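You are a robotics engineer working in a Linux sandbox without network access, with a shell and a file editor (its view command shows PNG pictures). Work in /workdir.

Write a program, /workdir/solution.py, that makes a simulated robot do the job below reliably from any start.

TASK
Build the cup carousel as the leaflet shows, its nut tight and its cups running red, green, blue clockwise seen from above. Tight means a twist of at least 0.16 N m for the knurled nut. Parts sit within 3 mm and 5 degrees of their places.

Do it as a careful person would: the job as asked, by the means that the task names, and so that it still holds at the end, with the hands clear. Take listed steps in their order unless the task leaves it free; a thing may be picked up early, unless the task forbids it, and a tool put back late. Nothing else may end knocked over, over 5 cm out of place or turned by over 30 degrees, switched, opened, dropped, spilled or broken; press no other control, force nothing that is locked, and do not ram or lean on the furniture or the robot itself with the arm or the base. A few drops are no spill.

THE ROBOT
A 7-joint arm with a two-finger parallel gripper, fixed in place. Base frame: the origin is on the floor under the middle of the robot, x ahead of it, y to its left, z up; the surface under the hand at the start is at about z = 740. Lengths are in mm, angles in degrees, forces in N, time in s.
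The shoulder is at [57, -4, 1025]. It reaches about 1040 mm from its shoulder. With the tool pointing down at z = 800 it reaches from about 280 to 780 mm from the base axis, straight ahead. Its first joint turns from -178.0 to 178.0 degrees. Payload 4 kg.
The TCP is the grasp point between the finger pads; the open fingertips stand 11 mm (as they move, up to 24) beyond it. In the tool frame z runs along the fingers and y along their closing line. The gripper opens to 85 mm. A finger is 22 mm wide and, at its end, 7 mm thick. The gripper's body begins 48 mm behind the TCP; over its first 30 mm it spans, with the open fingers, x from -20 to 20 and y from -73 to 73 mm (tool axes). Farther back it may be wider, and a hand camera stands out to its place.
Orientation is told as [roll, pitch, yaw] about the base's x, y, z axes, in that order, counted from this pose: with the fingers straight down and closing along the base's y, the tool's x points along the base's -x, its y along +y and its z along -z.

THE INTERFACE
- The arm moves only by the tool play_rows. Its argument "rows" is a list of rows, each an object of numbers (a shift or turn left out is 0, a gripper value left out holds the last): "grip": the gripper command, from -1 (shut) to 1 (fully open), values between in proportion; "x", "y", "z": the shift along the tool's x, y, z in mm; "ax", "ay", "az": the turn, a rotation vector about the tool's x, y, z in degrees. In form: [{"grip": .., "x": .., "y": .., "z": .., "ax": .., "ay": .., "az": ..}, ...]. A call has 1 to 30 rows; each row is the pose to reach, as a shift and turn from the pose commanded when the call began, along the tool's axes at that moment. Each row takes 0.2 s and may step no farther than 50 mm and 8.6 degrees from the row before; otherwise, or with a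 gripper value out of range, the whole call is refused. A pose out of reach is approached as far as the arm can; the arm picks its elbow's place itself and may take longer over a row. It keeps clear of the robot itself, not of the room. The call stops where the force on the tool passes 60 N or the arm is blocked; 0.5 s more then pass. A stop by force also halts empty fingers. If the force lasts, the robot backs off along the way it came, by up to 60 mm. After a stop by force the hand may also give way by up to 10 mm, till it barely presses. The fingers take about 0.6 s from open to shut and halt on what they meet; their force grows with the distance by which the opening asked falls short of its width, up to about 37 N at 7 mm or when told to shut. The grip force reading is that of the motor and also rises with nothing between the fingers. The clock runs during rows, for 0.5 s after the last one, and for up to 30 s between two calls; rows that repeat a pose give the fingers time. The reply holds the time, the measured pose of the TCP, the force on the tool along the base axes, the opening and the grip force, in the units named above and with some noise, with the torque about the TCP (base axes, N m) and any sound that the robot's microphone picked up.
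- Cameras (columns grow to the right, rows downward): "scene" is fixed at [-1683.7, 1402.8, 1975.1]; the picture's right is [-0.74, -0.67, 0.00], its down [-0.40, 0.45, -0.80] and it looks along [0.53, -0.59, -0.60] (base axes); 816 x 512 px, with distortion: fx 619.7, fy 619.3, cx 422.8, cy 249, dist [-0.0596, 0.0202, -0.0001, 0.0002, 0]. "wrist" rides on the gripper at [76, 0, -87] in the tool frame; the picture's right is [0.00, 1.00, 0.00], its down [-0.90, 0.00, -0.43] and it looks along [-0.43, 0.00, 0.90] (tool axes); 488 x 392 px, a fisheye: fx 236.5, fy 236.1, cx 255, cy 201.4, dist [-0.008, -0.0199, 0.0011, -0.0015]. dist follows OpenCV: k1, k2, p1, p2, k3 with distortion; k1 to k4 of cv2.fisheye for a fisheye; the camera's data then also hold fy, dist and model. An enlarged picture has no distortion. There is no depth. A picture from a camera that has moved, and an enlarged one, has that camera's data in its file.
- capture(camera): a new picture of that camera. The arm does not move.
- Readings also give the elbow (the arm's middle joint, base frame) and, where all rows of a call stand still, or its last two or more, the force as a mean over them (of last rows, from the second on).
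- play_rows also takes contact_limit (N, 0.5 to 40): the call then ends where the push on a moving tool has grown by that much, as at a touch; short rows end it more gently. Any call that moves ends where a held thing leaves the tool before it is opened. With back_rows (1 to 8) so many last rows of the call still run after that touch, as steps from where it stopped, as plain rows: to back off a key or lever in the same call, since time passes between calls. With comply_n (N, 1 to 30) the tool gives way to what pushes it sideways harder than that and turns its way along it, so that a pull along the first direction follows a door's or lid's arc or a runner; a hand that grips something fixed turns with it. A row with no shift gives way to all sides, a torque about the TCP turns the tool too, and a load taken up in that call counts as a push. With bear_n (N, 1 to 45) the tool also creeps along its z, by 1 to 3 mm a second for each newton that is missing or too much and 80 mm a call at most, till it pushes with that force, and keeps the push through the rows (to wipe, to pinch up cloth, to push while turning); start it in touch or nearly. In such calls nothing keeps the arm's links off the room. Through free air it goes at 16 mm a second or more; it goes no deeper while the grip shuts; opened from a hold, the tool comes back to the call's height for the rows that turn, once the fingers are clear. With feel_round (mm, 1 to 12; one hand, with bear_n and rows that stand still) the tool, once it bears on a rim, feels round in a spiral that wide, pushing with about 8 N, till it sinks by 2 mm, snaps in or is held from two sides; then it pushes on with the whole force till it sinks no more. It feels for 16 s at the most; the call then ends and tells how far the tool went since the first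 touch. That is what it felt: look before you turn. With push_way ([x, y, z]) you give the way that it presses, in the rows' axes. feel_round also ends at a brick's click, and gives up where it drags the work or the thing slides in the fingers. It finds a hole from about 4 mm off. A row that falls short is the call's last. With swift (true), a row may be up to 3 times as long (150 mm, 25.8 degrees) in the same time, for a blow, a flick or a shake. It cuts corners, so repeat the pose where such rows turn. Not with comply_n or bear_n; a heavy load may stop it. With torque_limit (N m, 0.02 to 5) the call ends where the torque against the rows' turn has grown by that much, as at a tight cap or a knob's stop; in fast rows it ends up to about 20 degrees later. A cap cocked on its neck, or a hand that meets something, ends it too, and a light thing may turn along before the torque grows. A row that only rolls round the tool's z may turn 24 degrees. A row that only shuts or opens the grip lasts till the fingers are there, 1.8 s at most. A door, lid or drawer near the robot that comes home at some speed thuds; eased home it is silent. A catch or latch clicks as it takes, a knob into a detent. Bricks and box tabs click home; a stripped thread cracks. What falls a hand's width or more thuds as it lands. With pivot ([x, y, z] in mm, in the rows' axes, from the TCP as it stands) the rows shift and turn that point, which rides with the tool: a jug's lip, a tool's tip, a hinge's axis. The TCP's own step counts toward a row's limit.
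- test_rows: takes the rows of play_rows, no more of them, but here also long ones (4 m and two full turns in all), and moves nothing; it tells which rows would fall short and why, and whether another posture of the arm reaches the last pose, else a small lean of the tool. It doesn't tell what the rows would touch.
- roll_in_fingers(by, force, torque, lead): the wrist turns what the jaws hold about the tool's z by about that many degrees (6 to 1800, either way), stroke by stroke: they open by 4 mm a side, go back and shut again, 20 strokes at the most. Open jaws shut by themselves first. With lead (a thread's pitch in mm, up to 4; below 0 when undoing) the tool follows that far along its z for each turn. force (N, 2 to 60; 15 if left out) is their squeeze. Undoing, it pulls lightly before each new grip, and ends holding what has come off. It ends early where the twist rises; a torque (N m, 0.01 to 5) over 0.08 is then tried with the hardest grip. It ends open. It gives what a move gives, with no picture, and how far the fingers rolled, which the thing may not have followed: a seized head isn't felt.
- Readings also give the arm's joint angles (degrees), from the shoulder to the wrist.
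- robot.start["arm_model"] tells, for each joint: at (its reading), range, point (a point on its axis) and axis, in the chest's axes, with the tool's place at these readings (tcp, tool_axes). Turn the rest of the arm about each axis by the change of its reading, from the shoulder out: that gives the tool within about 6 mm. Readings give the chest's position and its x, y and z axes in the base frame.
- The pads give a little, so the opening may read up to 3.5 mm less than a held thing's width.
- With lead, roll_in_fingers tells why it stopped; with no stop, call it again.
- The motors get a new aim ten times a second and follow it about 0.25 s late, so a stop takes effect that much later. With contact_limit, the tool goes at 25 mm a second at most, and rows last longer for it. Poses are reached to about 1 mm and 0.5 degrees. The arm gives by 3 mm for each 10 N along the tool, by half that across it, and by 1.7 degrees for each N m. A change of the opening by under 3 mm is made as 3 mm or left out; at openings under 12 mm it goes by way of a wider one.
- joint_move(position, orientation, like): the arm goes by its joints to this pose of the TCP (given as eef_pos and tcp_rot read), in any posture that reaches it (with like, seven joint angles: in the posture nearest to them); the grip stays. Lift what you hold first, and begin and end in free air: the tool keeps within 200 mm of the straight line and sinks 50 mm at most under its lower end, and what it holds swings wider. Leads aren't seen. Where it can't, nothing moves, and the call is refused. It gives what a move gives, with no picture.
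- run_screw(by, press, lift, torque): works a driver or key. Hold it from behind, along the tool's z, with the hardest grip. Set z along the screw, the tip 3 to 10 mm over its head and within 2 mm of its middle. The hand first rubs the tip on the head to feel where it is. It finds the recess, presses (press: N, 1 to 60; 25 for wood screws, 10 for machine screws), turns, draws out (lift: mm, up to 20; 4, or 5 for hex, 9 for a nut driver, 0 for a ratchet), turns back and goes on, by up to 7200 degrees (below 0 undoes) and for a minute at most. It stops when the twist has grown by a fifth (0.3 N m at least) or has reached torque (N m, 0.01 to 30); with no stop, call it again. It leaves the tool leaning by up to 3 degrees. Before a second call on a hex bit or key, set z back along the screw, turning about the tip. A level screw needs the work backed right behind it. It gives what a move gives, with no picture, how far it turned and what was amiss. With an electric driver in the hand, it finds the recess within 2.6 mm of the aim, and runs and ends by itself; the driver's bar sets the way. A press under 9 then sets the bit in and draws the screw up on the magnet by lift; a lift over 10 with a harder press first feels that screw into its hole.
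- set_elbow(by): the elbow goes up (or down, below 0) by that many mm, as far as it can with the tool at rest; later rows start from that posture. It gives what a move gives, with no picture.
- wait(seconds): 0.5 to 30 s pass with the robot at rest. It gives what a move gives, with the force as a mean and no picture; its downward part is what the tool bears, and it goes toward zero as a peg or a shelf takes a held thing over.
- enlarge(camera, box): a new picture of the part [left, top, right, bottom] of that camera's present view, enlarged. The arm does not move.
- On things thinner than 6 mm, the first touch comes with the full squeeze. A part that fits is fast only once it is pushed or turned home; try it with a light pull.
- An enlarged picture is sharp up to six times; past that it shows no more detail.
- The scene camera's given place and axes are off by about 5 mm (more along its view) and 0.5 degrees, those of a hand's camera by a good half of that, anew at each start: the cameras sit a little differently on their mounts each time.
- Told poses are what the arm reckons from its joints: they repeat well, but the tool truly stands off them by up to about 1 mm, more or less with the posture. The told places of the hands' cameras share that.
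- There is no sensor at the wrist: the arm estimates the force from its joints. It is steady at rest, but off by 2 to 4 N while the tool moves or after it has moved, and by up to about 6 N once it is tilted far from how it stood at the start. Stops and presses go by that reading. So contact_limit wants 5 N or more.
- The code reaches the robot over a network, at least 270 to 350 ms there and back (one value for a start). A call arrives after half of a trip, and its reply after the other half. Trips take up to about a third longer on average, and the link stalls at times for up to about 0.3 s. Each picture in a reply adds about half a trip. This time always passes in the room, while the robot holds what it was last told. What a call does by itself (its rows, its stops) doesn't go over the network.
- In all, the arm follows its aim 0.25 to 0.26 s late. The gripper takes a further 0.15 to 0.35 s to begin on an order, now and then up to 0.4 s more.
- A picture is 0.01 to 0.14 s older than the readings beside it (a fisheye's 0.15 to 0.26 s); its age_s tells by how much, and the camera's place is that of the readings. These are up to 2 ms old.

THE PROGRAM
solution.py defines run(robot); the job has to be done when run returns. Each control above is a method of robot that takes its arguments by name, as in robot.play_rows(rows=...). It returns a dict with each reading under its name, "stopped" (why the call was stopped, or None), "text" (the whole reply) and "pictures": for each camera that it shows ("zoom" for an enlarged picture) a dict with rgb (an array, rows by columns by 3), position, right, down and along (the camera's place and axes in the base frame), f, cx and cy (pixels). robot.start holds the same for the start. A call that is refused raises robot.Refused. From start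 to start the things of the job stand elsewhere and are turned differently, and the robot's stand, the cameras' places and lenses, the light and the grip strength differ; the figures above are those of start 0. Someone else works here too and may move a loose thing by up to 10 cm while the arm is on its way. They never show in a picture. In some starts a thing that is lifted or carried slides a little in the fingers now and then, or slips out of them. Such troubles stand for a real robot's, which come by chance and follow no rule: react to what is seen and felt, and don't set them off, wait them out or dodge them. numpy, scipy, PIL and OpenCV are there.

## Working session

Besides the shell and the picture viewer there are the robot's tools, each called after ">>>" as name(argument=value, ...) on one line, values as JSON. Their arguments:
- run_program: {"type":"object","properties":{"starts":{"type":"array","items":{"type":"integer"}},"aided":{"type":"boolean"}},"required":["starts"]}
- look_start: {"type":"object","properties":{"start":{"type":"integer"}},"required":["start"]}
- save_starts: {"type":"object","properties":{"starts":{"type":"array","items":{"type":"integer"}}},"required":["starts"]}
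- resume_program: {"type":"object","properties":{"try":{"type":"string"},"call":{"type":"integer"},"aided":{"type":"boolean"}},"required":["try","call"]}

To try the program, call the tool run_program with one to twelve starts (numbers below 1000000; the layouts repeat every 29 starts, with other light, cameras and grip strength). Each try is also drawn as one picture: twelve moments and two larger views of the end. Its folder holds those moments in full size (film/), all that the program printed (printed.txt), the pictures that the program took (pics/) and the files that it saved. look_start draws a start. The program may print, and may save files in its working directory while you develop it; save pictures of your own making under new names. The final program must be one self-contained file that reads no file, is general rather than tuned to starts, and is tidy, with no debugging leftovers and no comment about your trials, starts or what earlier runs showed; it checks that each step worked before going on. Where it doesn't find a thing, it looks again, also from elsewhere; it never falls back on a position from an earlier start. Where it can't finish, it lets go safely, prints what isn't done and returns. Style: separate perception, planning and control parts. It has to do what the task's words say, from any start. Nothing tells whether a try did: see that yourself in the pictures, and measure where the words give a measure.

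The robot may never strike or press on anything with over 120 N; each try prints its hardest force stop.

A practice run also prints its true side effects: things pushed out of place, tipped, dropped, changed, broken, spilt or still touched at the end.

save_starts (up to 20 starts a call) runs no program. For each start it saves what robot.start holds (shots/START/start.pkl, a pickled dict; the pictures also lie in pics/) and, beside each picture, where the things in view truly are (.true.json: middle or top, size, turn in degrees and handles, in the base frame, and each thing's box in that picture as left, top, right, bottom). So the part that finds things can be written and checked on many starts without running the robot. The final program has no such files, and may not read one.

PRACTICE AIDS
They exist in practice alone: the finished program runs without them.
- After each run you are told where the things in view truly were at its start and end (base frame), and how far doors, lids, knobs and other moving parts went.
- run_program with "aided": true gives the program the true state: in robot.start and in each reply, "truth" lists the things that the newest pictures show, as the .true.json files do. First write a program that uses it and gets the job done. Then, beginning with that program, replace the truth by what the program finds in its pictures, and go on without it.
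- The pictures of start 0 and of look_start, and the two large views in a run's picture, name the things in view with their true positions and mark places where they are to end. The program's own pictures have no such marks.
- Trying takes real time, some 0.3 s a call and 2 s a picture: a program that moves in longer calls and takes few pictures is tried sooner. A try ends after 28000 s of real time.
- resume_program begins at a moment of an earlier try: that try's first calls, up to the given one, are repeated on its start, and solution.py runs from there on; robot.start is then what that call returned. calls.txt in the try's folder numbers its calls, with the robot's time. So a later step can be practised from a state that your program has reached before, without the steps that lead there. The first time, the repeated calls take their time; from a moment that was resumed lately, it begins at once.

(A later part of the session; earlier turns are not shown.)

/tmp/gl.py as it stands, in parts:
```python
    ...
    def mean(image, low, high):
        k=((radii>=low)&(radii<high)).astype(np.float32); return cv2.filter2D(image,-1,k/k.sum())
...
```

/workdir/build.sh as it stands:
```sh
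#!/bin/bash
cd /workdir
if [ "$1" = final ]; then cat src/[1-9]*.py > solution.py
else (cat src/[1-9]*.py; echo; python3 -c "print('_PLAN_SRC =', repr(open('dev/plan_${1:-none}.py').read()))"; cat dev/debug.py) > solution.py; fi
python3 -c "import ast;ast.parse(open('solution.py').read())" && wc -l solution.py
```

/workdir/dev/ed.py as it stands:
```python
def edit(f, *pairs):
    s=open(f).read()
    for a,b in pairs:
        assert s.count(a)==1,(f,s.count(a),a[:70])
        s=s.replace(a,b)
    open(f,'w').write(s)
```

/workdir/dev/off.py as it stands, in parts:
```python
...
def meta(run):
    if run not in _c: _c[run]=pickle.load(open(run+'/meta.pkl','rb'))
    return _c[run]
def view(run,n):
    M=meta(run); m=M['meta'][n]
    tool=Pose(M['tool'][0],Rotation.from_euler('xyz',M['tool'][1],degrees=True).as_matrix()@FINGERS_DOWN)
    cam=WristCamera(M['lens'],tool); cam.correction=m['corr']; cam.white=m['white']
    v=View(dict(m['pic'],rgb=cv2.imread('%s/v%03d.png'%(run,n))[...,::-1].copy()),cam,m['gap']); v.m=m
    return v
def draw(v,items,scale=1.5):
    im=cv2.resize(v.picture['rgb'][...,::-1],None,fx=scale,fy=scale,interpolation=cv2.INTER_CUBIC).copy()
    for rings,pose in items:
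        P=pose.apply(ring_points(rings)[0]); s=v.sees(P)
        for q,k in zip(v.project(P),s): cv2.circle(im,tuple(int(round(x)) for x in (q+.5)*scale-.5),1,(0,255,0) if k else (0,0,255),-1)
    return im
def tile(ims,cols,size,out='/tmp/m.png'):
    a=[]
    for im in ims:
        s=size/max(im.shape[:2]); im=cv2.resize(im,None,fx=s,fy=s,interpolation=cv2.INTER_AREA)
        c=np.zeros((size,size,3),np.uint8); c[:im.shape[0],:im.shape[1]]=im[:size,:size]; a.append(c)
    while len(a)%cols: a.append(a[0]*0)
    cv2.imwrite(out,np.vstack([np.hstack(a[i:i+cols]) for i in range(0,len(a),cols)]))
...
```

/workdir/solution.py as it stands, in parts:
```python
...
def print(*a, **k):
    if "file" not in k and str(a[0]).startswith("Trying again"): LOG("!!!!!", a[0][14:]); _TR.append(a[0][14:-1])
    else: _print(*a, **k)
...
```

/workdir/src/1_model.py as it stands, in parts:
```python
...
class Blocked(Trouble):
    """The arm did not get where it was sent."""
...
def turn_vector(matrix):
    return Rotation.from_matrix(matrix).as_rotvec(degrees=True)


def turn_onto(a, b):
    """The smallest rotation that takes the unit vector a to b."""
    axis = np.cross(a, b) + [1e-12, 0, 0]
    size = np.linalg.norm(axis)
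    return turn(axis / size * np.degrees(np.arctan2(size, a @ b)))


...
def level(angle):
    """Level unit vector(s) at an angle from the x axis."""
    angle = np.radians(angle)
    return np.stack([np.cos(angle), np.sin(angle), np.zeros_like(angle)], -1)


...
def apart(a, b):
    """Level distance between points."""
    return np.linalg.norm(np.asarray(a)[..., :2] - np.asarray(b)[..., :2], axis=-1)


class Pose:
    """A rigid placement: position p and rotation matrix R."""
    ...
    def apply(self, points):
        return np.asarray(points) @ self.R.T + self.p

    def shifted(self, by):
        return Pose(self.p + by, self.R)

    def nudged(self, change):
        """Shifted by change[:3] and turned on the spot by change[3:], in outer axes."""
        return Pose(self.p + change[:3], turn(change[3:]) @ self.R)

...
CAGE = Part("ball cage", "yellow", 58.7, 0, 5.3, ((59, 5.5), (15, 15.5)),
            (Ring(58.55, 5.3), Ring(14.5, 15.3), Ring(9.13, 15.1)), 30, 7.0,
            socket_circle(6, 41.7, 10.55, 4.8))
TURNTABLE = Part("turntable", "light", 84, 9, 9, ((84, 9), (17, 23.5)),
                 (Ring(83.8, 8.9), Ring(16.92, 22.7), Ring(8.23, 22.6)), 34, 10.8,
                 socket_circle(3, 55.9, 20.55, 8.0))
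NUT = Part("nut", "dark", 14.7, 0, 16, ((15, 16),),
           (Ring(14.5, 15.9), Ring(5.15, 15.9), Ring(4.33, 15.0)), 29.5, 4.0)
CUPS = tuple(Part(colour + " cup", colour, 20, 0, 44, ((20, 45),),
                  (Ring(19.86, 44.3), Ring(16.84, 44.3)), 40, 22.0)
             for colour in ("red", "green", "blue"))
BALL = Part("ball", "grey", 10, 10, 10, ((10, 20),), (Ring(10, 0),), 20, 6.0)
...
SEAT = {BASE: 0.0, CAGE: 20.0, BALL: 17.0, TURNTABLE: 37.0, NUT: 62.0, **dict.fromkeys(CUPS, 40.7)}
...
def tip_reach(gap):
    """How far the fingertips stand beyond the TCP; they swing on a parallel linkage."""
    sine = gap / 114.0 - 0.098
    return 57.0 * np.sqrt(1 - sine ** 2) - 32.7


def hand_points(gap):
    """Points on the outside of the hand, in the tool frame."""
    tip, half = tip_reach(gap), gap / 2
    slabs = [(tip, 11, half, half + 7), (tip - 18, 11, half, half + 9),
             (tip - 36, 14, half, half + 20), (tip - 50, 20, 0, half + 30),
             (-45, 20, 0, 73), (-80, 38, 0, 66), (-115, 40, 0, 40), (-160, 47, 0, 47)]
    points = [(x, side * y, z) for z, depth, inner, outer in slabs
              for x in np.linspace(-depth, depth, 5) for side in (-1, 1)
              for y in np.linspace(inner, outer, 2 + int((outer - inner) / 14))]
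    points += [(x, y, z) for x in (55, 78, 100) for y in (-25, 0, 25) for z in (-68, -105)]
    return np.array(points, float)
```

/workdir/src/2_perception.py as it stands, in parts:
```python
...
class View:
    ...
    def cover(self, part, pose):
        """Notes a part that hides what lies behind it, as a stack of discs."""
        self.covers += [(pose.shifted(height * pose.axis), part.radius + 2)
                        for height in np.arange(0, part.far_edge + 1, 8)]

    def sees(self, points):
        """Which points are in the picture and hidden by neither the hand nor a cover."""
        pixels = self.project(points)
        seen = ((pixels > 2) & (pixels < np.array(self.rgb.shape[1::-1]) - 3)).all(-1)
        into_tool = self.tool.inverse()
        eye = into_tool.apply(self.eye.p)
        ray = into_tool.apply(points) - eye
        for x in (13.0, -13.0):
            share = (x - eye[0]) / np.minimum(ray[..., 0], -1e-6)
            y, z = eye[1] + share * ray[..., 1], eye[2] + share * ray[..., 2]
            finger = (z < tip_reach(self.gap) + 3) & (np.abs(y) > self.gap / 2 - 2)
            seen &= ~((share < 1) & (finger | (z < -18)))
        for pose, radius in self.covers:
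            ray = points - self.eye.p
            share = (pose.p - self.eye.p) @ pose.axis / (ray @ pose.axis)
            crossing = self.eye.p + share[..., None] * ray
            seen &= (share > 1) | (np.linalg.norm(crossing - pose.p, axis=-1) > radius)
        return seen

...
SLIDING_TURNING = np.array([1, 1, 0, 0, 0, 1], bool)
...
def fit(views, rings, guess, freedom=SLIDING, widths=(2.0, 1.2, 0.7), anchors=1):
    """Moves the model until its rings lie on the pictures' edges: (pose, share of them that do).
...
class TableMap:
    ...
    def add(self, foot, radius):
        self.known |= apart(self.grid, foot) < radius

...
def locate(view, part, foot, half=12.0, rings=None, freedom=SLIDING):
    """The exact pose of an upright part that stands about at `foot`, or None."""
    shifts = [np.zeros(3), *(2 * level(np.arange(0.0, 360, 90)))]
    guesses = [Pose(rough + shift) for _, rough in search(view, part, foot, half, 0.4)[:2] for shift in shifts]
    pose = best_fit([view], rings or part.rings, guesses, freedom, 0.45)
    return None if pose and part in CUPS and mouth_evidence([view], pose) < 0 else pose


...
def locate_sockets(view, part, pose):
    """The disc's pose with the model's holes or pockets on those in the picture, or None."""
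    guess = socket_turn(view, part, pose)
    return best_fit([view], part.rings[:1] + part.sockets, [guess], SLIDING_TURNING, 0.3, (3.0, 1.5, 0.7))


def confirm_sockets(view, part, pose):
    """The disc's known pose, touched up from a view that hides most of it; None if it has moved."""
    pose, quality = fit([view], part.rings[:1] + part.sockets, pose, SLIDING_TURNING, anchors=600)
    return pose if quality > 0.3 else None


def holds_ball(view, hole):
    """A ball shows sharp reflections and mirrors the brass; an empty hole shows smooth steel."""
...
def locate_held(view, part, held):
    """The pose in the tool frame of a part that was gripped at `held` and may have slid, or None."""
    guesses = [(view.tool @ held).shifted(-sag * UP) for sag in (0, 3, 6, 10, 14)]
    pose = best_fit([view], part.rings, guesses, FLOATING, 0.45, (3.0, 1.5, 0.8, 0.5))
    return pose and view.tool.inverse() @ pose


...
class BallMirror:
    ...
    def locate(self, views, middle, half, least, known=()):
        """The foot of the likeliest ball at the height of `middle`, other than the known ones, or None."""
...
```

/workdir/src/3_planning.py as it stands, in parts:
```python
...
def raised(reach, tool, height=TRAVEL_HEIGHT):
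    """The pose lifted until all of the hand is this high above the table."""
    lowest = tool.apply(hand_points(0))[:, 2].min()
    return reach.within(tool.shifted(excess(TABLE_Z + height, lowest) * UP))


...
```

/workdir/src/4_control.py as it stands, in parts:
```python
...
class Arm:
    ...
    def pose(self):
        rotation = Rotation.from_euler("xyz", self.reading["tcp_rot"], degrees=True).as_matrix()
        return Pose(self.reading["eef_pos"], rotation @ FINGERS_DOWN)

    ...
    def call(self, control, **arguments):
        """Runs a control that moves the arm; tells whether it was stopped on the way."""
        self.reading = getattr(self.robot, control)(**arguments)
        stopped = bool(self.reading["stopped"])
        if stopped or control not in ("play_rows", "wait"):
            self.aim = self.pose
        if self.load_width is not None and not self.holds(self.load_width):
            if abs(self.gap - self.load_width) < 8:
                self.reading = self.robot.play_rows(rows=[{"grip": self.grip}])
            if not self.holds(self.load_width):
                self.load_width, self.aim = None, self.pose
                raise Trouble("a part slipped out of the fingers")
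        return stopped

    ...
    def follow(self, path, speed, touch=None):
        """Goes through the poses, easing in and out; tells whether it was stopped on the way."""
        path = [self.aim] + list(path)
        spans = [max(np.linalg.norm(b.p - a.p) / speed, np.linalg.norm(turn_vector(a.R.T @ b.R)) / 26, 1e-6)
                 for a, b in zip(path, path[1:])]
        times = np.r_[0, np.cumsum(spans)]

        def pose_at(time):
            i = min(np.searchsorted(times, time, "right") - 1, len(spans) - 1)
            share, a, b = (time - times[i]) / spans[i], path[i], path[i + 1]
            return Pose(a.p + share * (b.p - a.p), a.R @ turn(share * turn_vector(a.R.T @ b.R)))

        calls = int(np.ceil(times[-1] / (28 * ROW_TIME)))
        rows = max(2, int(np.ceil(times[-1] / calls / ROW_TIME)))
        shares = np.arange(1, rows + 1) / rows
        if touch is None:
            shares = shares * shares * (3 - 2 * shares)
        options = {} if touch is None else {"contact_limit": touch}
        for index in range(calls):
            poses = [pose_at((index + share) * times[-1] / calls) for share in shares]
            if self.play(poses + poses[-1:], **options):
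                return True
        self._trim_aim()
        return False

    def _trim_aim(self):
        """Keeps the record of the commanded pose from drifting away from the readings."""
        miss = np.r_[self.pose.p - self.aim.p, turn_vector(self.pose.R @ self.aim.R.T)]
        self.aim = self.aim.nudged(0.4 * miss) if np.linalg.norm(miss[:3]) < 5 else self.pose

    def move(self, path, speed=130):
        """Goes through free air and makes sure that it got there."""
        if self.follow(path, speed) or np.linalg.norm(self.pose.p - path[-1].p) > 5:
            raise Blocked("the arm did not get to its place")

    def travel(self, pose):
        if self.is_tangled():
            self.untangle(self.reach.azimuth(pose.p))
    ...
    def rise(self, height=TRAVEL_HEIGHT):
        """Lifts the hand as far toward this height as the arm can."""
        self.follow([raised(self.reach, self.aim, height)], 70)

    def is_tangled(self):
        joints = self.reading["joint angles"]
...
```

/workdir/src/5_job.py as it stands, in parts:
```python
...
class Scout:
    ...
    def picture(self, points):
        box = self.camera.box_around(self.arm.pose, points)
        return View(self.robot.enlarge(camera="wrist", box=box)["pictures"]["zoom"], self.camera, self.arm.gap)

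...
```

```bash
cd /workdir && for s in 1001 1002 1006 1008; do echo "--- $s"; grep -v '^    fit' runs/019_start$s/log.txt | grep -B5 -A1 '!!!!!' | cut -c1-215; done; grep -h SLID runs/019_*/log.txt | python3 -c "
import sys,re
for l in sys.stdin:
    v=[float(x) for x in re.findall(r'-?\d+\.\d+',l)]
    if max(map(abs,v[:3]))>2 or max(map(abs,v[3:]))>2.5: print(l.strip())
"
```

```text
--- 1001
#31 67.5 play {'rows': 14, 'contact_limit': 7} [599.0, 491.4, 795.8] F [-1.0, 0.6, 0.1] g 30.3 0.0 j [40, 67, -8, 40, 8, 65, -4]  lower<take<draw_base_closer
#32 68.9 play {'rows': {'grip': -1.0}} [599.1, 491.3, 796.1] F [-0.9, 0.2, 0.1] g 16.0 21.0 j [40, 67, -8, 40, 8, 65, -4]  set_gap<grasp<take<draw_base_closer
#33 72.3 play {'rows': 13} [586.6, 464.7, 796.0] F [0.7, 8.5, 0.3] g 16.0 20.8 j [38, 62, -9, 52, 8, 58, -3]  draw_base_closer
#34 74.2 play {'rows': {'grip': -0.15294117647058825}} [586.5, 464.8, 796.0] F [-0.7, 0.1, 0.3] g 35.7 0.1 j [38, 62, -9, 52, 8, 58, -3]  set_gap<release<draw_base_closer
#35 76.2 play {'rows': 6} [586.3, 457.2, 840.6] F [0.1, 1.3, -0.2] g 35.7 0.1 j [38, 58, -9, 50, 8, 64, -3]  move<release<draw_base_closer
!!!!! the arm did not get to its place.
#36 77.9 play {'rows': 4} [586.4, 456.5, 880.9] F [-0.7, 0.4, 0.2] g 35.7 0.2 j [38, 56, -9, 47, 8, 69, -2]  rise<recover
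--
#250 682.9 play {'rows': 3} [524.4, 269.7, 795.1] F [-2.4, -0.1, -0.5] g 38.8 8.8 j [42, 41, 10, 101, 5, 26, -38]  move<carry<carry<mount_cup
#251 689.5 play {'rows': 29} [636.6, 493.4, 843.6] F [-0.8, -0.4, 0.6] g 38.8 8.3 j [38, 63, -8, 41, 8, 61, -3]  move<carry<carry<mount_cup
#252 PIC [186, 186, 322, 320] look<check_grip<mount_cup
    locate_held ('red cup', 'SLID [1.0, -0.2, 0.1] turn [0.1, 0.8, 0.0]')
#253 PIC [129, 173, 357, 371] look<check_target<mount_cup
!!!!! the carousel is not where it was.
    plan_parking [646.89, 344.0, 740.0]
--- 1002
#272 709.9 play {'rows': 3} [480.3, 383.1, 837.7] F [1.1, 0.6, -0.6] g 39.6 20.6 j [24, 43, -27, 91, 23, 39, 13]  move<settle<set_onto<mount_cup
#273 712.2 play {'rows': 9, 'contact_limit': 6} [480.3, 383.2, 832.1] F [-0.3, 2.8, 1.9] g 39.6 20.6 j [24, 44, -26, 92, 23, 38, 13] stopped in row 7: the force on the tool changed by as much as was aske lower<set_o
#274 714.1 play {'rows': 5, 'contact_limit': 6} [480.7, 385.1, 830.9] F [-0.9, 3.0, 6.4] g 39.2 20.9 j [25, 44, -26, 91, 24, 38, 13]  lower<set_onto<mount_cup
#275 716.0 play {'rows': {'grip': 0.22352941176470598}} [480.4, 385.0, 830.9] F [0.4, 1.7, 0.3] g 52.7 0.1 j [25, 44, -26, 91, 24, 38, 13]  set_gap<release<mount_cup
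#276 718.0 play {'rows': 6} [478.3, 379.5, 870.7] F [-2.0, -0.1, 0.0] g 52.7 0.1 j [22, 40, -29, 90, 21, 44, 16]  move<release<mount_cup
!!!!! the arm did not get to its place.
#277 719.5 play {'rows': 3} [478.6, 380.2, 880.9] F [-0.5, -0.9, 0.6] g 52.7 0.1 j [22, 40, -29, 89, 21, 45, 16]  rise<recover
--- 1006
#37 72.5 play {'rows': 7, 'contact_limit': 7} [541.8, 470.5, 772.8] F [-0.9, -1.9, -1.1] g 43.9 0.1 j [39, 56, -10, 72, 13, 38, -9]  lower<take<pick<mount_disc
#38 74.3 play {'rows': {'grip': -1.0}} [541.9, 470.4, 773.1] F [-1.5, -2.8, -0.3] g 28.8 31.3 j [39, 56, -10, 72, 13, 38, -9]  set_gap<grasp<take<pick<mount_disc
    plan_carry [[542, 471, 8], [522, 441, 8], [502, 411, 24], [482, 382, 27], [462, 352, 77], [466, 315, 77], [476, 275, 81]]
#39 75.8 play {'rows': 3} [542.4, 470.8, 779.5] F [-0.9, -1.2, -7.0] g 28.8 30.8 j [39, 55, -10, 72, 13, 38, -9]  move<carry<carry<mount_disc
#40 78.5 play {'rows': 20} [490.9, 395.0, 798.7] F [0.6, 1.5, -3.0] g 0.0 24.7 j [29, 46, -18, 92, 16, 30, 6] stopped in row 9: the held thing left the tool; the commanded pose is  move<carry<carry<mount_disc
!!!!! a part slipped out of the fingers.
#41 80.2 play {'rows': 4} [491.0, 394.7, 813.7] F [-0.4, -0.2, -2.8] g 0.0 25.4 j [28, 44, -18, 92, 16, 32, 6]  after_slip<recover
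--
#304 755.0 play {'rows': {'grip': -0.17647058823529416}} [489.2, 655.4, 786.8] F [-1.0, -1.2, -0.4] g 40.1 15.5 j [53, 72, -14, 32, 16, 62, -5]  set_gap<grasp<take<pick<mount_cup
    plan_carry [[489, 656, 8], [415, 609, 8], [360, 559, 8], [380, 499, 38], [400, 439, 38], [420, 378, 53], [440, 318, 57]]
#305 756.5 play {'rows': 3} [489.2, 655.6, 794.2] F [-1.3, -1.1, -1.9] g 40.1 15.6 j [53, 71, -14, 32, 15, 62, -5]  move<carry<carry<mount_cup
#306 760.1 play {'rows': 17} [370.0, 528.5, 825.5] F [0.3, -0.3, -2.0] g 34.1 0.1 j [47, 46, -20, 86, 20, 36, -5] stopped in row 15: the held thing left the tool; the commanded pose is move<carry<carry<mount_cup
#307 761.1 play {'rows': {'grip': -0.17647058823529416}} [370.0, 528.4, 825.5] F [0.4, -0.2, -1.8] g 34.1 0.1 j [47, 46, -20, 86, 20, 36, -5]  move<carry<carry<mount_cup
!!!!! a part slipped out of the fingers.
#308 762.7 play {'rows': 4} [370.4, 528.6, 841.0] F [-1.0, -0.1, -1.7] g 34.1 0.0 j [46, 45, -20, 85, 19, 38, -4]  after_slip<recover
--- 1008
#185 PIC [118, 84, 390, 356] look<check_grip<mount_disc
    locate_held ('turntable', 'SLID [-0.6, 0.2, 0.1] turn [0.2, -0.4, 0.0]')
#186 386.9 play {'rows': 3} [502.9, 456.3, 849.3] F [0.9, 0.1, -1.1] g 33.5 21.0 j [52, 44, 11, 80, -12, 41, 8]  move<settle<set_onto<mount_disc
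#187 390.0 play {'rows': 14, 'contact_limit': 9} [503.2, 455.5, 825.0] F [0.4, -0.8, -1.2] g 33.5 21.1 j [52, 46, 10, 82, -12, 38, 9] stopped in row 11: the force on the tool changed by as much as was ask lower<set_
#188 391.7 play {'rows': 6, 'contact_limit': 9} [503.0, 455.7, 824.9] F [-0.5, -1.1, -0.7] g 33.5 20.6 j [52, 46, 11, 82, -12, 37, 8] stopped in row 4: the force on the tool changed by as much as was aske lower<set_
!!!!! the turntable stuck above its seat.
    plan_parking [363.38, 585.14, 740.0]
locate_held ('blue cup', 'SLID [1.7, -2.1, 2.0] turn [2.8, 2.7, 0.8]')
```

```bash
cd /workdir && grep -l "SLID \[1.7, -2.1" runs/019_*/log.txt; grep -B8 -A3 "SLID \[1.7, -2.1" runs/019_*/log.txt | cut -d- -f2- | cut -c1-170; grep -A2 '#253 PIC' runs/019_start1001/log.txt; grep -h -A1 'PIC.*check_target' runs/019_*/log.txt | grep -o 'r[0-9]* n[0-9]\|q=.*' | paste - - | sort | awk '{a[$1]=a[$1]" "substr($3,3)} END{for(k in a)print k,a[k]}'; grep -A4 "locate_held ('turntable" runs/019_start1008/log.txt | cut -c1-200
```

```text
runs/019_start1002/log.txt
#265 694.8 play {'rows': 3} [374.5, 655.4, 823.3] F [-1.2, -1.1, -0.2] g 54.0 0.1 j [58, 60, -17, 54, 19, 53, -10]  move<take<pick<mount_cup
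#266 697.7 play {'rows': 10, 'contact_limit': 7} [378.3, 663.9, 786.2] F [-0.2, -2.4, 1.6] g 54.0 0.1 j [58, 64, -17, 53, 19, 51, -9]  lower<take<pick<mount_cup
#267 699.2 play {'rows': {'grip': -0.17647058823529416}} [378.3, 663.9, 786.6] F [-0.3, -2.4, 1.6] g 39.6 20.2 j [58, 64, -17, 53, 19, 51, -9]  set_gap<grasp<take<pick<mo
    plan_carry [[379, 664, 8], [354, 602, 8], [341, 545, 8], [376, 504, 8], [411, 464, 8], [446, 423, 53], [481, 383, 57]]
#268 700.8 play {'rows': 3} [378.6, 664.2, 794.9] F [0.9, -1.4, 0.4] g 39.6 20.5 j [58, 63, -17, 52, 19, 52, -9]  move<carry<carry<mount_cup
#269 707.3 play {'rows': 28} [480.8, 382.4, 843.6] F [-0.7, -0.1, 1.1] g 39.6 20.5 j [19, 43, -30, 92, 21, 37, 17]  move<carry<carry<mount_cup
#270 PIC [186, 185, 322, 319] look<check_grip<mount_cup
    fit r20 n2 [479.3, 385.54, 795.44] lean 4.1 d=[-1.27, 2.72, -1.51] q=0.88
2.1, 2.0] turn [2.8, 2.7, 0.8]')
#271 PIC [181, 154, 408, 360] look<check_target<mount_cup
    fit r84 n4 [504.73, 332.95, 777.0] lean 0.0 d=[-0.43, 0.48, 0.0] q=0.56
#272 709.9 play {'rows': 3} [480.3, 383.1, 837.7] F [1.1, 0.6, -0.6] g 39.6 20.6 j [24, 43, -27, 91, 23, 39, 13]  move<settle<set_onto<mount_cup
#253 PIC [129, 173, 357, 371] look<check_target<mount_cup
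    fit r84 n4 [587.98, 466.36, 777.0] lean 0.0 d=[0.29, 0.03, 0.0] q=0.25
!!!!! the carousel is not where it was.
r84  0.25 0.39 0.45 0.48 0.50 0.51 0.52 0.53 0.56 0.58 0.59 0.62 0.62 0.63 0.65 0.65 0.69 0.69 0.73 0.73 0.74 0.75 0.75 0.76 0.76 0.77 0.78 0.79 0.79 0.80 0.82 0.83 0.89 0.90 0.91 0.91 0.91 0.91 0.92 0.92 0.93 0.94 0.94 0.94 0.94 0.94 0.96 0.97 0.97 1.00
r59  0.48 0.55 0.65 0.65 0.66 0.66 0.66 0.67 0.67 0.68 0.68 0.69 0.69 0.69 0.70 0.70 0.71 0.72 0.72 0.72 0.73 0.74 0.74 0.74 0.75 0.75 0.76 0.77 0.78 0.78 0.81 0.81 0.81 0.81 0.83 0.83 0.84 0.85 0.85 0.85 0.86 0.87 0.87 0.88 0.89 0.89 0.89 0.91 0.91 0.92 0.94 0.94 0.95 0.95 0.95 0.97 0.97 1.00 1.00 1.00 1.00 1.00 1.00 1.00 1.00 1.00 1.00 1.00 1.00 1.00 1.00 1.00
    locate_held ('turntable', 'SLID [-0.6, 0.2, 0.1] turn [0.2, -0.4, 0.0]')
#186 386.9 play {'rows': 3} [502.9, 456.3, 849.3] F [0.9, 0.1, -1.1] g 33.5 21.0 j [52, 44, 11, 80, -12, 41, 8]  move<settle<set_onto<mount_disc
#187 390.0 play {'rows': 14, 'contact_limit': 9} [503.2, 455.5, 825.0] F [0.4, -0.8, -1.2] g 33.5 21.1 j [52, 46, 10, 82, -12, 38, 9] stopped in row 11: the force on the tool changed by as much as was
#188 391.7 play {'rows': 6, 'contact_limit': 9} [503.0, 455.7, 824.9] F [-0.5, -1.1, -0.7] g 33.5 20.6 j [52, 46, 11, 82, -12, 37, 8] stopped in row 4: the force on the tool changed by as much as was 
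!!!!! the turntable stuck above its seat.
--
    locate_held ('turntable', 'SLID [-0.8, 0.2, 0.3] turn [-0.0, 0.1, -0.0]')
#211 435.3 play {'rows': 3} [502.5, 456.5, 850.2] F [1.6, 0.1, -2.4] g 33.5 21.0 j [51, 44, 9, 80, -10, 41, 8]  move<settle<set_onto<mount_disc
#212 436.7 play {'rows': 3} [502.6, 456.4, 850.2] F [1.5, 0.3, -1.9] g 33.5 20.9 j [51, 44, 9, 80, -10, 41, 8]  move<settle<set_onto<mount_disc
#213 438.2 play {'rows': 3} [503.3, 455.7, 850.2] F [2.2, -0.8, -2.8] g 33.5 20.9 j [51, 45, 9, 79, -10, 42, 7]  move<settle<set_onto<mount_disc
#214 439.6 play {'rows': 3} [502.4, 455.3, 850.2] F [0.6, -1.3, -2.3] g 33.5 20.8 j [51, 45, 9, 79, -10, 42, 7]  move<settle<set_onto<mount_disc
```

```bash
cd /workdir && cat > /tmp/a.py <<'E'
import sys; sys.path.insert(0,'dev')
from off import *
ims=[]
v=view('runs/019_start1002',270); held=Pose(*v.m['load'][1:]); print([t for t in v.m['truth'] if 'cup' in t['name']])
ims.append(draw(v,[(CUPS[2].rings,v.tool@held)],1))
p=locate_held(v,CUPS[2],held); ims.append(draw(v,[(CUPS[2].rings,v.tool@p)],1))
v=view('runs/019_start1001',253); ims.append(v.picture['rgb'][...,::-1].copy())
tile(ims,3,430)
E
python3 /tmp/a.py
```

```text
[{'name': 'sorting cup', 'centre': [561.0, 329.0, 803.0], 'size': [40.0, 40.0, 45.0], 'yaw': 141.0, 'tilt': 0, 'foot_top_z': [781.0, 826.0]}, {'name': 'sorting cup', 'centre': [473.0, 287.0, 803.0], 'size': [40.0, 40.0, 45.0], 'yaw': 156.0, 'tilt': 0, 'foot_top_z': [781.0, 826.0]}, {'name': 'sorting cup', 'centre': [481.0, 383.0, 819.0], 'size': [40.0, 40.0, 45.0], 'yaw': -86.0, 'tilt': 0, 'foot_top_z': [797.0, 842.0]}]
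```

View /tmp/m.png

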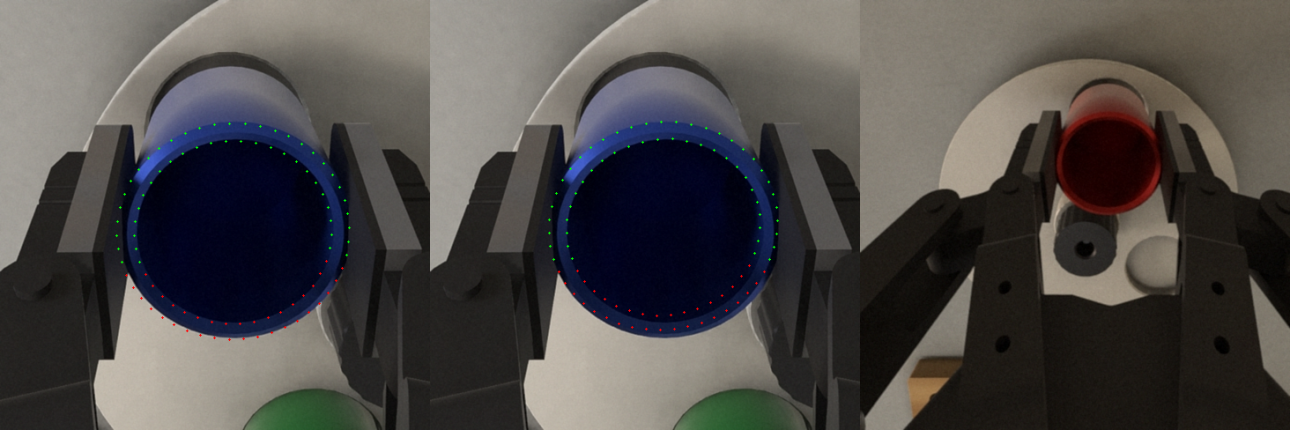

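```bash
cd /workdir && cat > /tmp/e.py <<'E'
import sys; sys.path.insert(0,'dev')
from ed import edit
edit('src/2_perception.py',
('''            y, z = eye[1] + share * ray[..., 1], eye[2] + share * ray[..., 2]
            finger = (z < tip_reach(self.gap) + 3) & (np.abs(y) > self.gap / 2 - 2)
            seen &= ~((share < 1) & (finger | (z < -18)))
''','''            y, z = eye[1] + share * ray[..., 1], eye[2] + share * ray[..., 2]
            seen &= ~((share < 1) & in_hand_outline(np.abs(y), z, self.gap))
'''))
edit('src/1_model.py',
('''def hand_points(gap):''','''def in_hand_outline(y, z, gap):
    """Whether these points of the tool's y-z plane (y from its middle) lie on the hand or just beside it."""
    tip, half = tip_reach(gap), gap / 2
    inner = np.interp(z, [-40, tip - 30], [min(12.0, half - 2), half - 2])
    outer = half + np.interp(tip - z, [8, 45], [12, 50])
    return (z < -40) | ((z < tip + 3) & (y > inner) & (y < outer))


def hand_points(gap):'''))
edit('src/4_control.py',
('''        if stopped or control not in ("play_rows", "wait"):
''','''        if stopped or "out of reach" in self.reading["text"] or control not in ("play_rows", "wait"):
'''),
('''                return True
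        self._trim_aim()
        return False

    def _trim_aim(self):
        """Keeps the record of the commanded pose from drifting away from the readings."""
        miss = np.r_[self.pose.p - self.aim.p, turn_vector(self.pose.R @ self.aim.R.T)]
        self.aim = self.aim.nudged(0.4 * miss) if np.linalg.norm(miss[:3]) < 5 else self.pose

''','''                return True
        return False

'''),
('''            raise Blocked("the arm did not get to its place")
''','''            raise Blocked("the arm did not get to its place")
        # This keeps the record of the commanded pose from drifting away from the readings.
        self.aim = self.aim.nudged(0.4 * np.r_[self.pose.p - self.aim.p, turn_vector(self.pose.R @ self.aim.R.T)])
'''),
('''        self.follow([raised(self.reach, self.aim, height)], 70)
''','''        self.follow([raised(self.reach, self.aim, height)], 70)
        self.aim = self.pose
'''))
E
python3 /tmp/e.py; cat > /tmp/a.py <<'E'
import sys; sys.path.insert(0,'dev')
from off import *
run='runs/019_start1001'
M=meta(run)['meta']; ims=[]; got=set()
for n,m in M.items():
    key=(round(m['gap']/3),m['who'][:14])
    if key in got or not any(w in m['who'] for w in ('check_target','inspect','check_grip<mount_disc')): continue
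    got.add(key); v=view(run,n); im=v.picture['rgb'][...,::-1].copy(); im=np.clip(im*1.6,0,255).astype(np.uint8)
    h,w=im.shape[:2]; u,vv=np.meshgrid(np.arange(w),np.arange(h)); d=np.stack([(u-v.picture['cx'])/v.picture['f'],(vv-v.picture['cy'])/v.picture['f'],np.ones_like(u,float)],-1)
    s=v.sees(v.eye.apply(d*300)).astype(np.uint8)
    e=cv2.morphologyEx(s,cv2.MORPH_GRADIENT,np.ones((3,3)))>0; im[e]=(0,255,0); ims.append(im); print(n,key)
tile(ims[:6],3,400)
E
python3 /tmp/a.py
```

```text
25 (28, 'look<inspect')
55 (10, 'look<check_gri')
76 (7, 'look<check_tar')
201 (11, 'look<check_gri')
225 (10, 'look<check_tar')
253 (13, 'look<check_tar')
```

View /tmp/m.png

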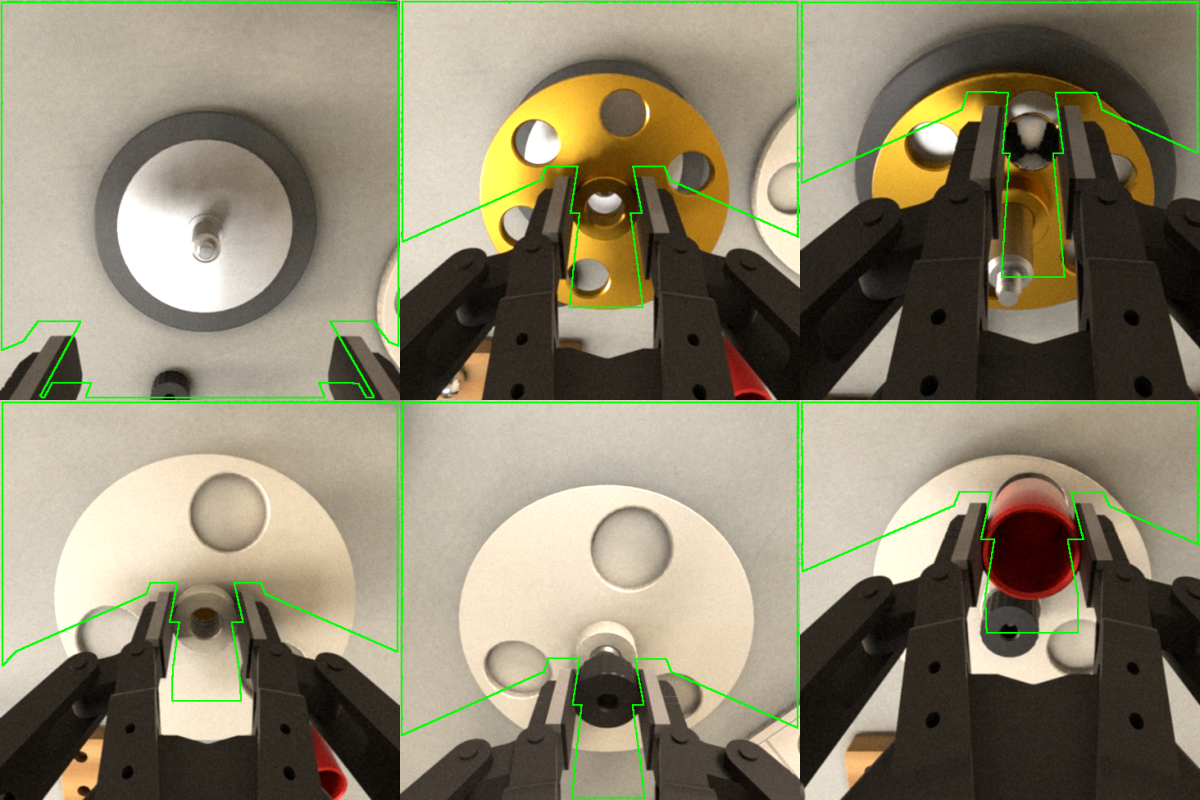

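```bash
cd /workdir && cp /tmp/a.py /tmp/mask.py && sed -i 's/np.interp(tip - z, \[8, 45\], \[12, 50\])/np.interp(tip - z, [18, 34, 48], [11, 22, 50])/' src/1_model.py && python3 /tmp/mask.py >/dev/null; cat > dev/ev_held.py <<'E'
import sys; sys.path.insert(0,'dev')
from off import *
from multiprocessing import Pool
NAMES={p.name:p for p in (CAGE,TURNTABLE,NUT,BALL)+CUPS}
def one(run):
    out=[]
    for n,m in meta(run)['meta'].items():
        if 'check_grip' in m['who']:
            v=view(run,n); part=NAMES[m['load'][0]]; held=Pose(*m['load'][1:]); p=locate_held(v,part,held)
            out.append(('grip',part.name[-3:],run,n,np.full(6,9.) if p is None else np.r_[p.p-held.p,turn_vector(turn_onto(held.axis,p.axis))]))
    return out
if __name__=='__main__':
    R=sum(Pool(8).map(one,sorted(glob.glob(sys.argv[1]))),[])
    for k in ('age','ble','nut','cup'):
        a=np.array([r[4] for r in R if r[1]==k]); print(k,len(a),'mean',a.mean(0),'sd',a.std(0),'max',np.abs(a).max(0))
E
python3 dev/ev_held.py 'runs/019_*'; nproc
```

```text
age 12 mean [ 0.05  0.02  0.42 -0.1   0.49 -0.02] sd [0.43 0.18 0.26 0.15 0.3  0.05] max [0.95 0.27 0.92 0.28 1.27 0.1 ]
ble 13 mean [-0.01 -0.03  0.26  0.05 -0.27  0.01] sd [0.43 0.19 0.21 0.12 0.41 0.03] max [0.81 0.36 0.57 0.25 0.9  0.07]
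nut 12 mean [-0.22  0.1   0.61 -0.04  0.42 -0.  ] sd [0.43 0.19 0.3  0.1  0.36 0.  ] max [1.04 0.38 1.13 0.29 0.95 0.  ]
cup 38 mean [ 0.18  0.07  0.08 -0.02 -0.08 -0.  ] sd [0.3  0.22 0.26 0.18 0.13 0.04] max [0.71 0.43 0.65 0.49 0.31 0.09]
2
```

View /tmp/m.png

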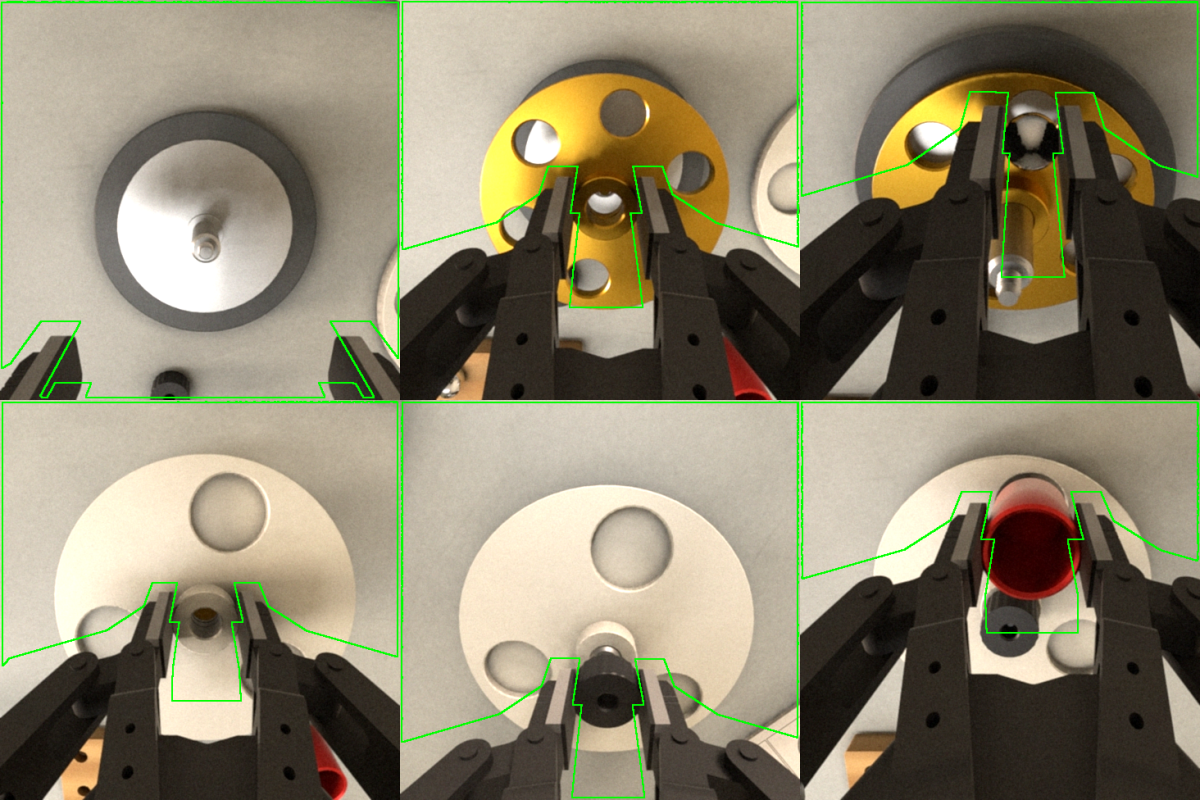

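```bash
cd /workdir && cat > dev/ev_target.py <<'E'
import sys; sys.path.insert(0,'dev')
from off import *
from multiprocessing import Pool
NAMES={p.name:p for p in (CAGE,TURNTABLE,NUT,BALL)+CUPS}
def one(run):
    out=[]; rng=np.random.default_rng(0)
    for n,m in meta(run)['meta'].items():
        if 'inspect' in m['who']: last=n
        if 'check_target' in m['who']:
            v=view(run,n); part=NAMES[m['load'][0]]; top=CAGE if part is BALL else TURNTABLE
            iv=view(run,last); p=locate(iv,top,np.r_[m['base'][:2],740+SEAT[top]],15); p=locate_sockets(iv,top,p)
            v.cover(part,v.tool@Pose(*m['load'][1:]))
            f=lambda g: fit([v],top.rings[:1]+top.sockets,g,SLIDING_TURNING,anchors=600)
            r=f(p)
            out.append((part.name[-3:],r[1],apart(r[0].p,p.p),max(f(p.shifted(rng.uniform(10,60)*level(rng.uniform(0,360))))[1] for _ in range(4))))
    return out
if __name__=='__main__':
    R=sum(Pool(2).map(one,sorted(glob.glob(sys.argv[1]))),[])
    for k in ('all','nut','cup'):
        a=np.array([r[1:] for r in R if r[0]==k]); print(k,len(a),'true q',np.sort(a[:,0])[:8],'shift',np.sort(a[:,1])[-3:],'moved q',np.sort(a[:,2])[-6:])
E
python3 dev/ev_target.py 'runs/019_*'
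```

```text
all 72 true q [0.48 0.53 0.66 0.66 0.66 0.68 0.68 0.68] shift [0.97 0.99 1.06] moved q [0.28 0.3  0.31 0.33 0.37 0.41]
nut 12 true q [0.9  0.91 0.91 0.94 0.94 0.94 0.95 0.95] shift [0.51 0.57 0.7 ] moved q [0.14 0.14 0.14 0.15 0.16 0.16]
cup 38 true q [0.39 0.46 0.52 0.52 0.54 0.62 0.62 0.63] shift [0.69 0.75 0.82] moved q [0.23 0.23 0.24 0.27 0.32 0.32]
```

```bash
cd /workdir && cat > /tmp/e.py <<'E'
import sys; sys.path.insert(0,'dev')
from ed import edit
edit('src/2_perception.py',
('''    return pose if quality > 0.3 else None


def holds_ball''','''    return pose if quality > (0.42 if part is CAGE else 0.34) else None


def holds_ball'''))
E
python3 /tmp/e.py; ./build.sh none
```

```text
1864 solution.py
```

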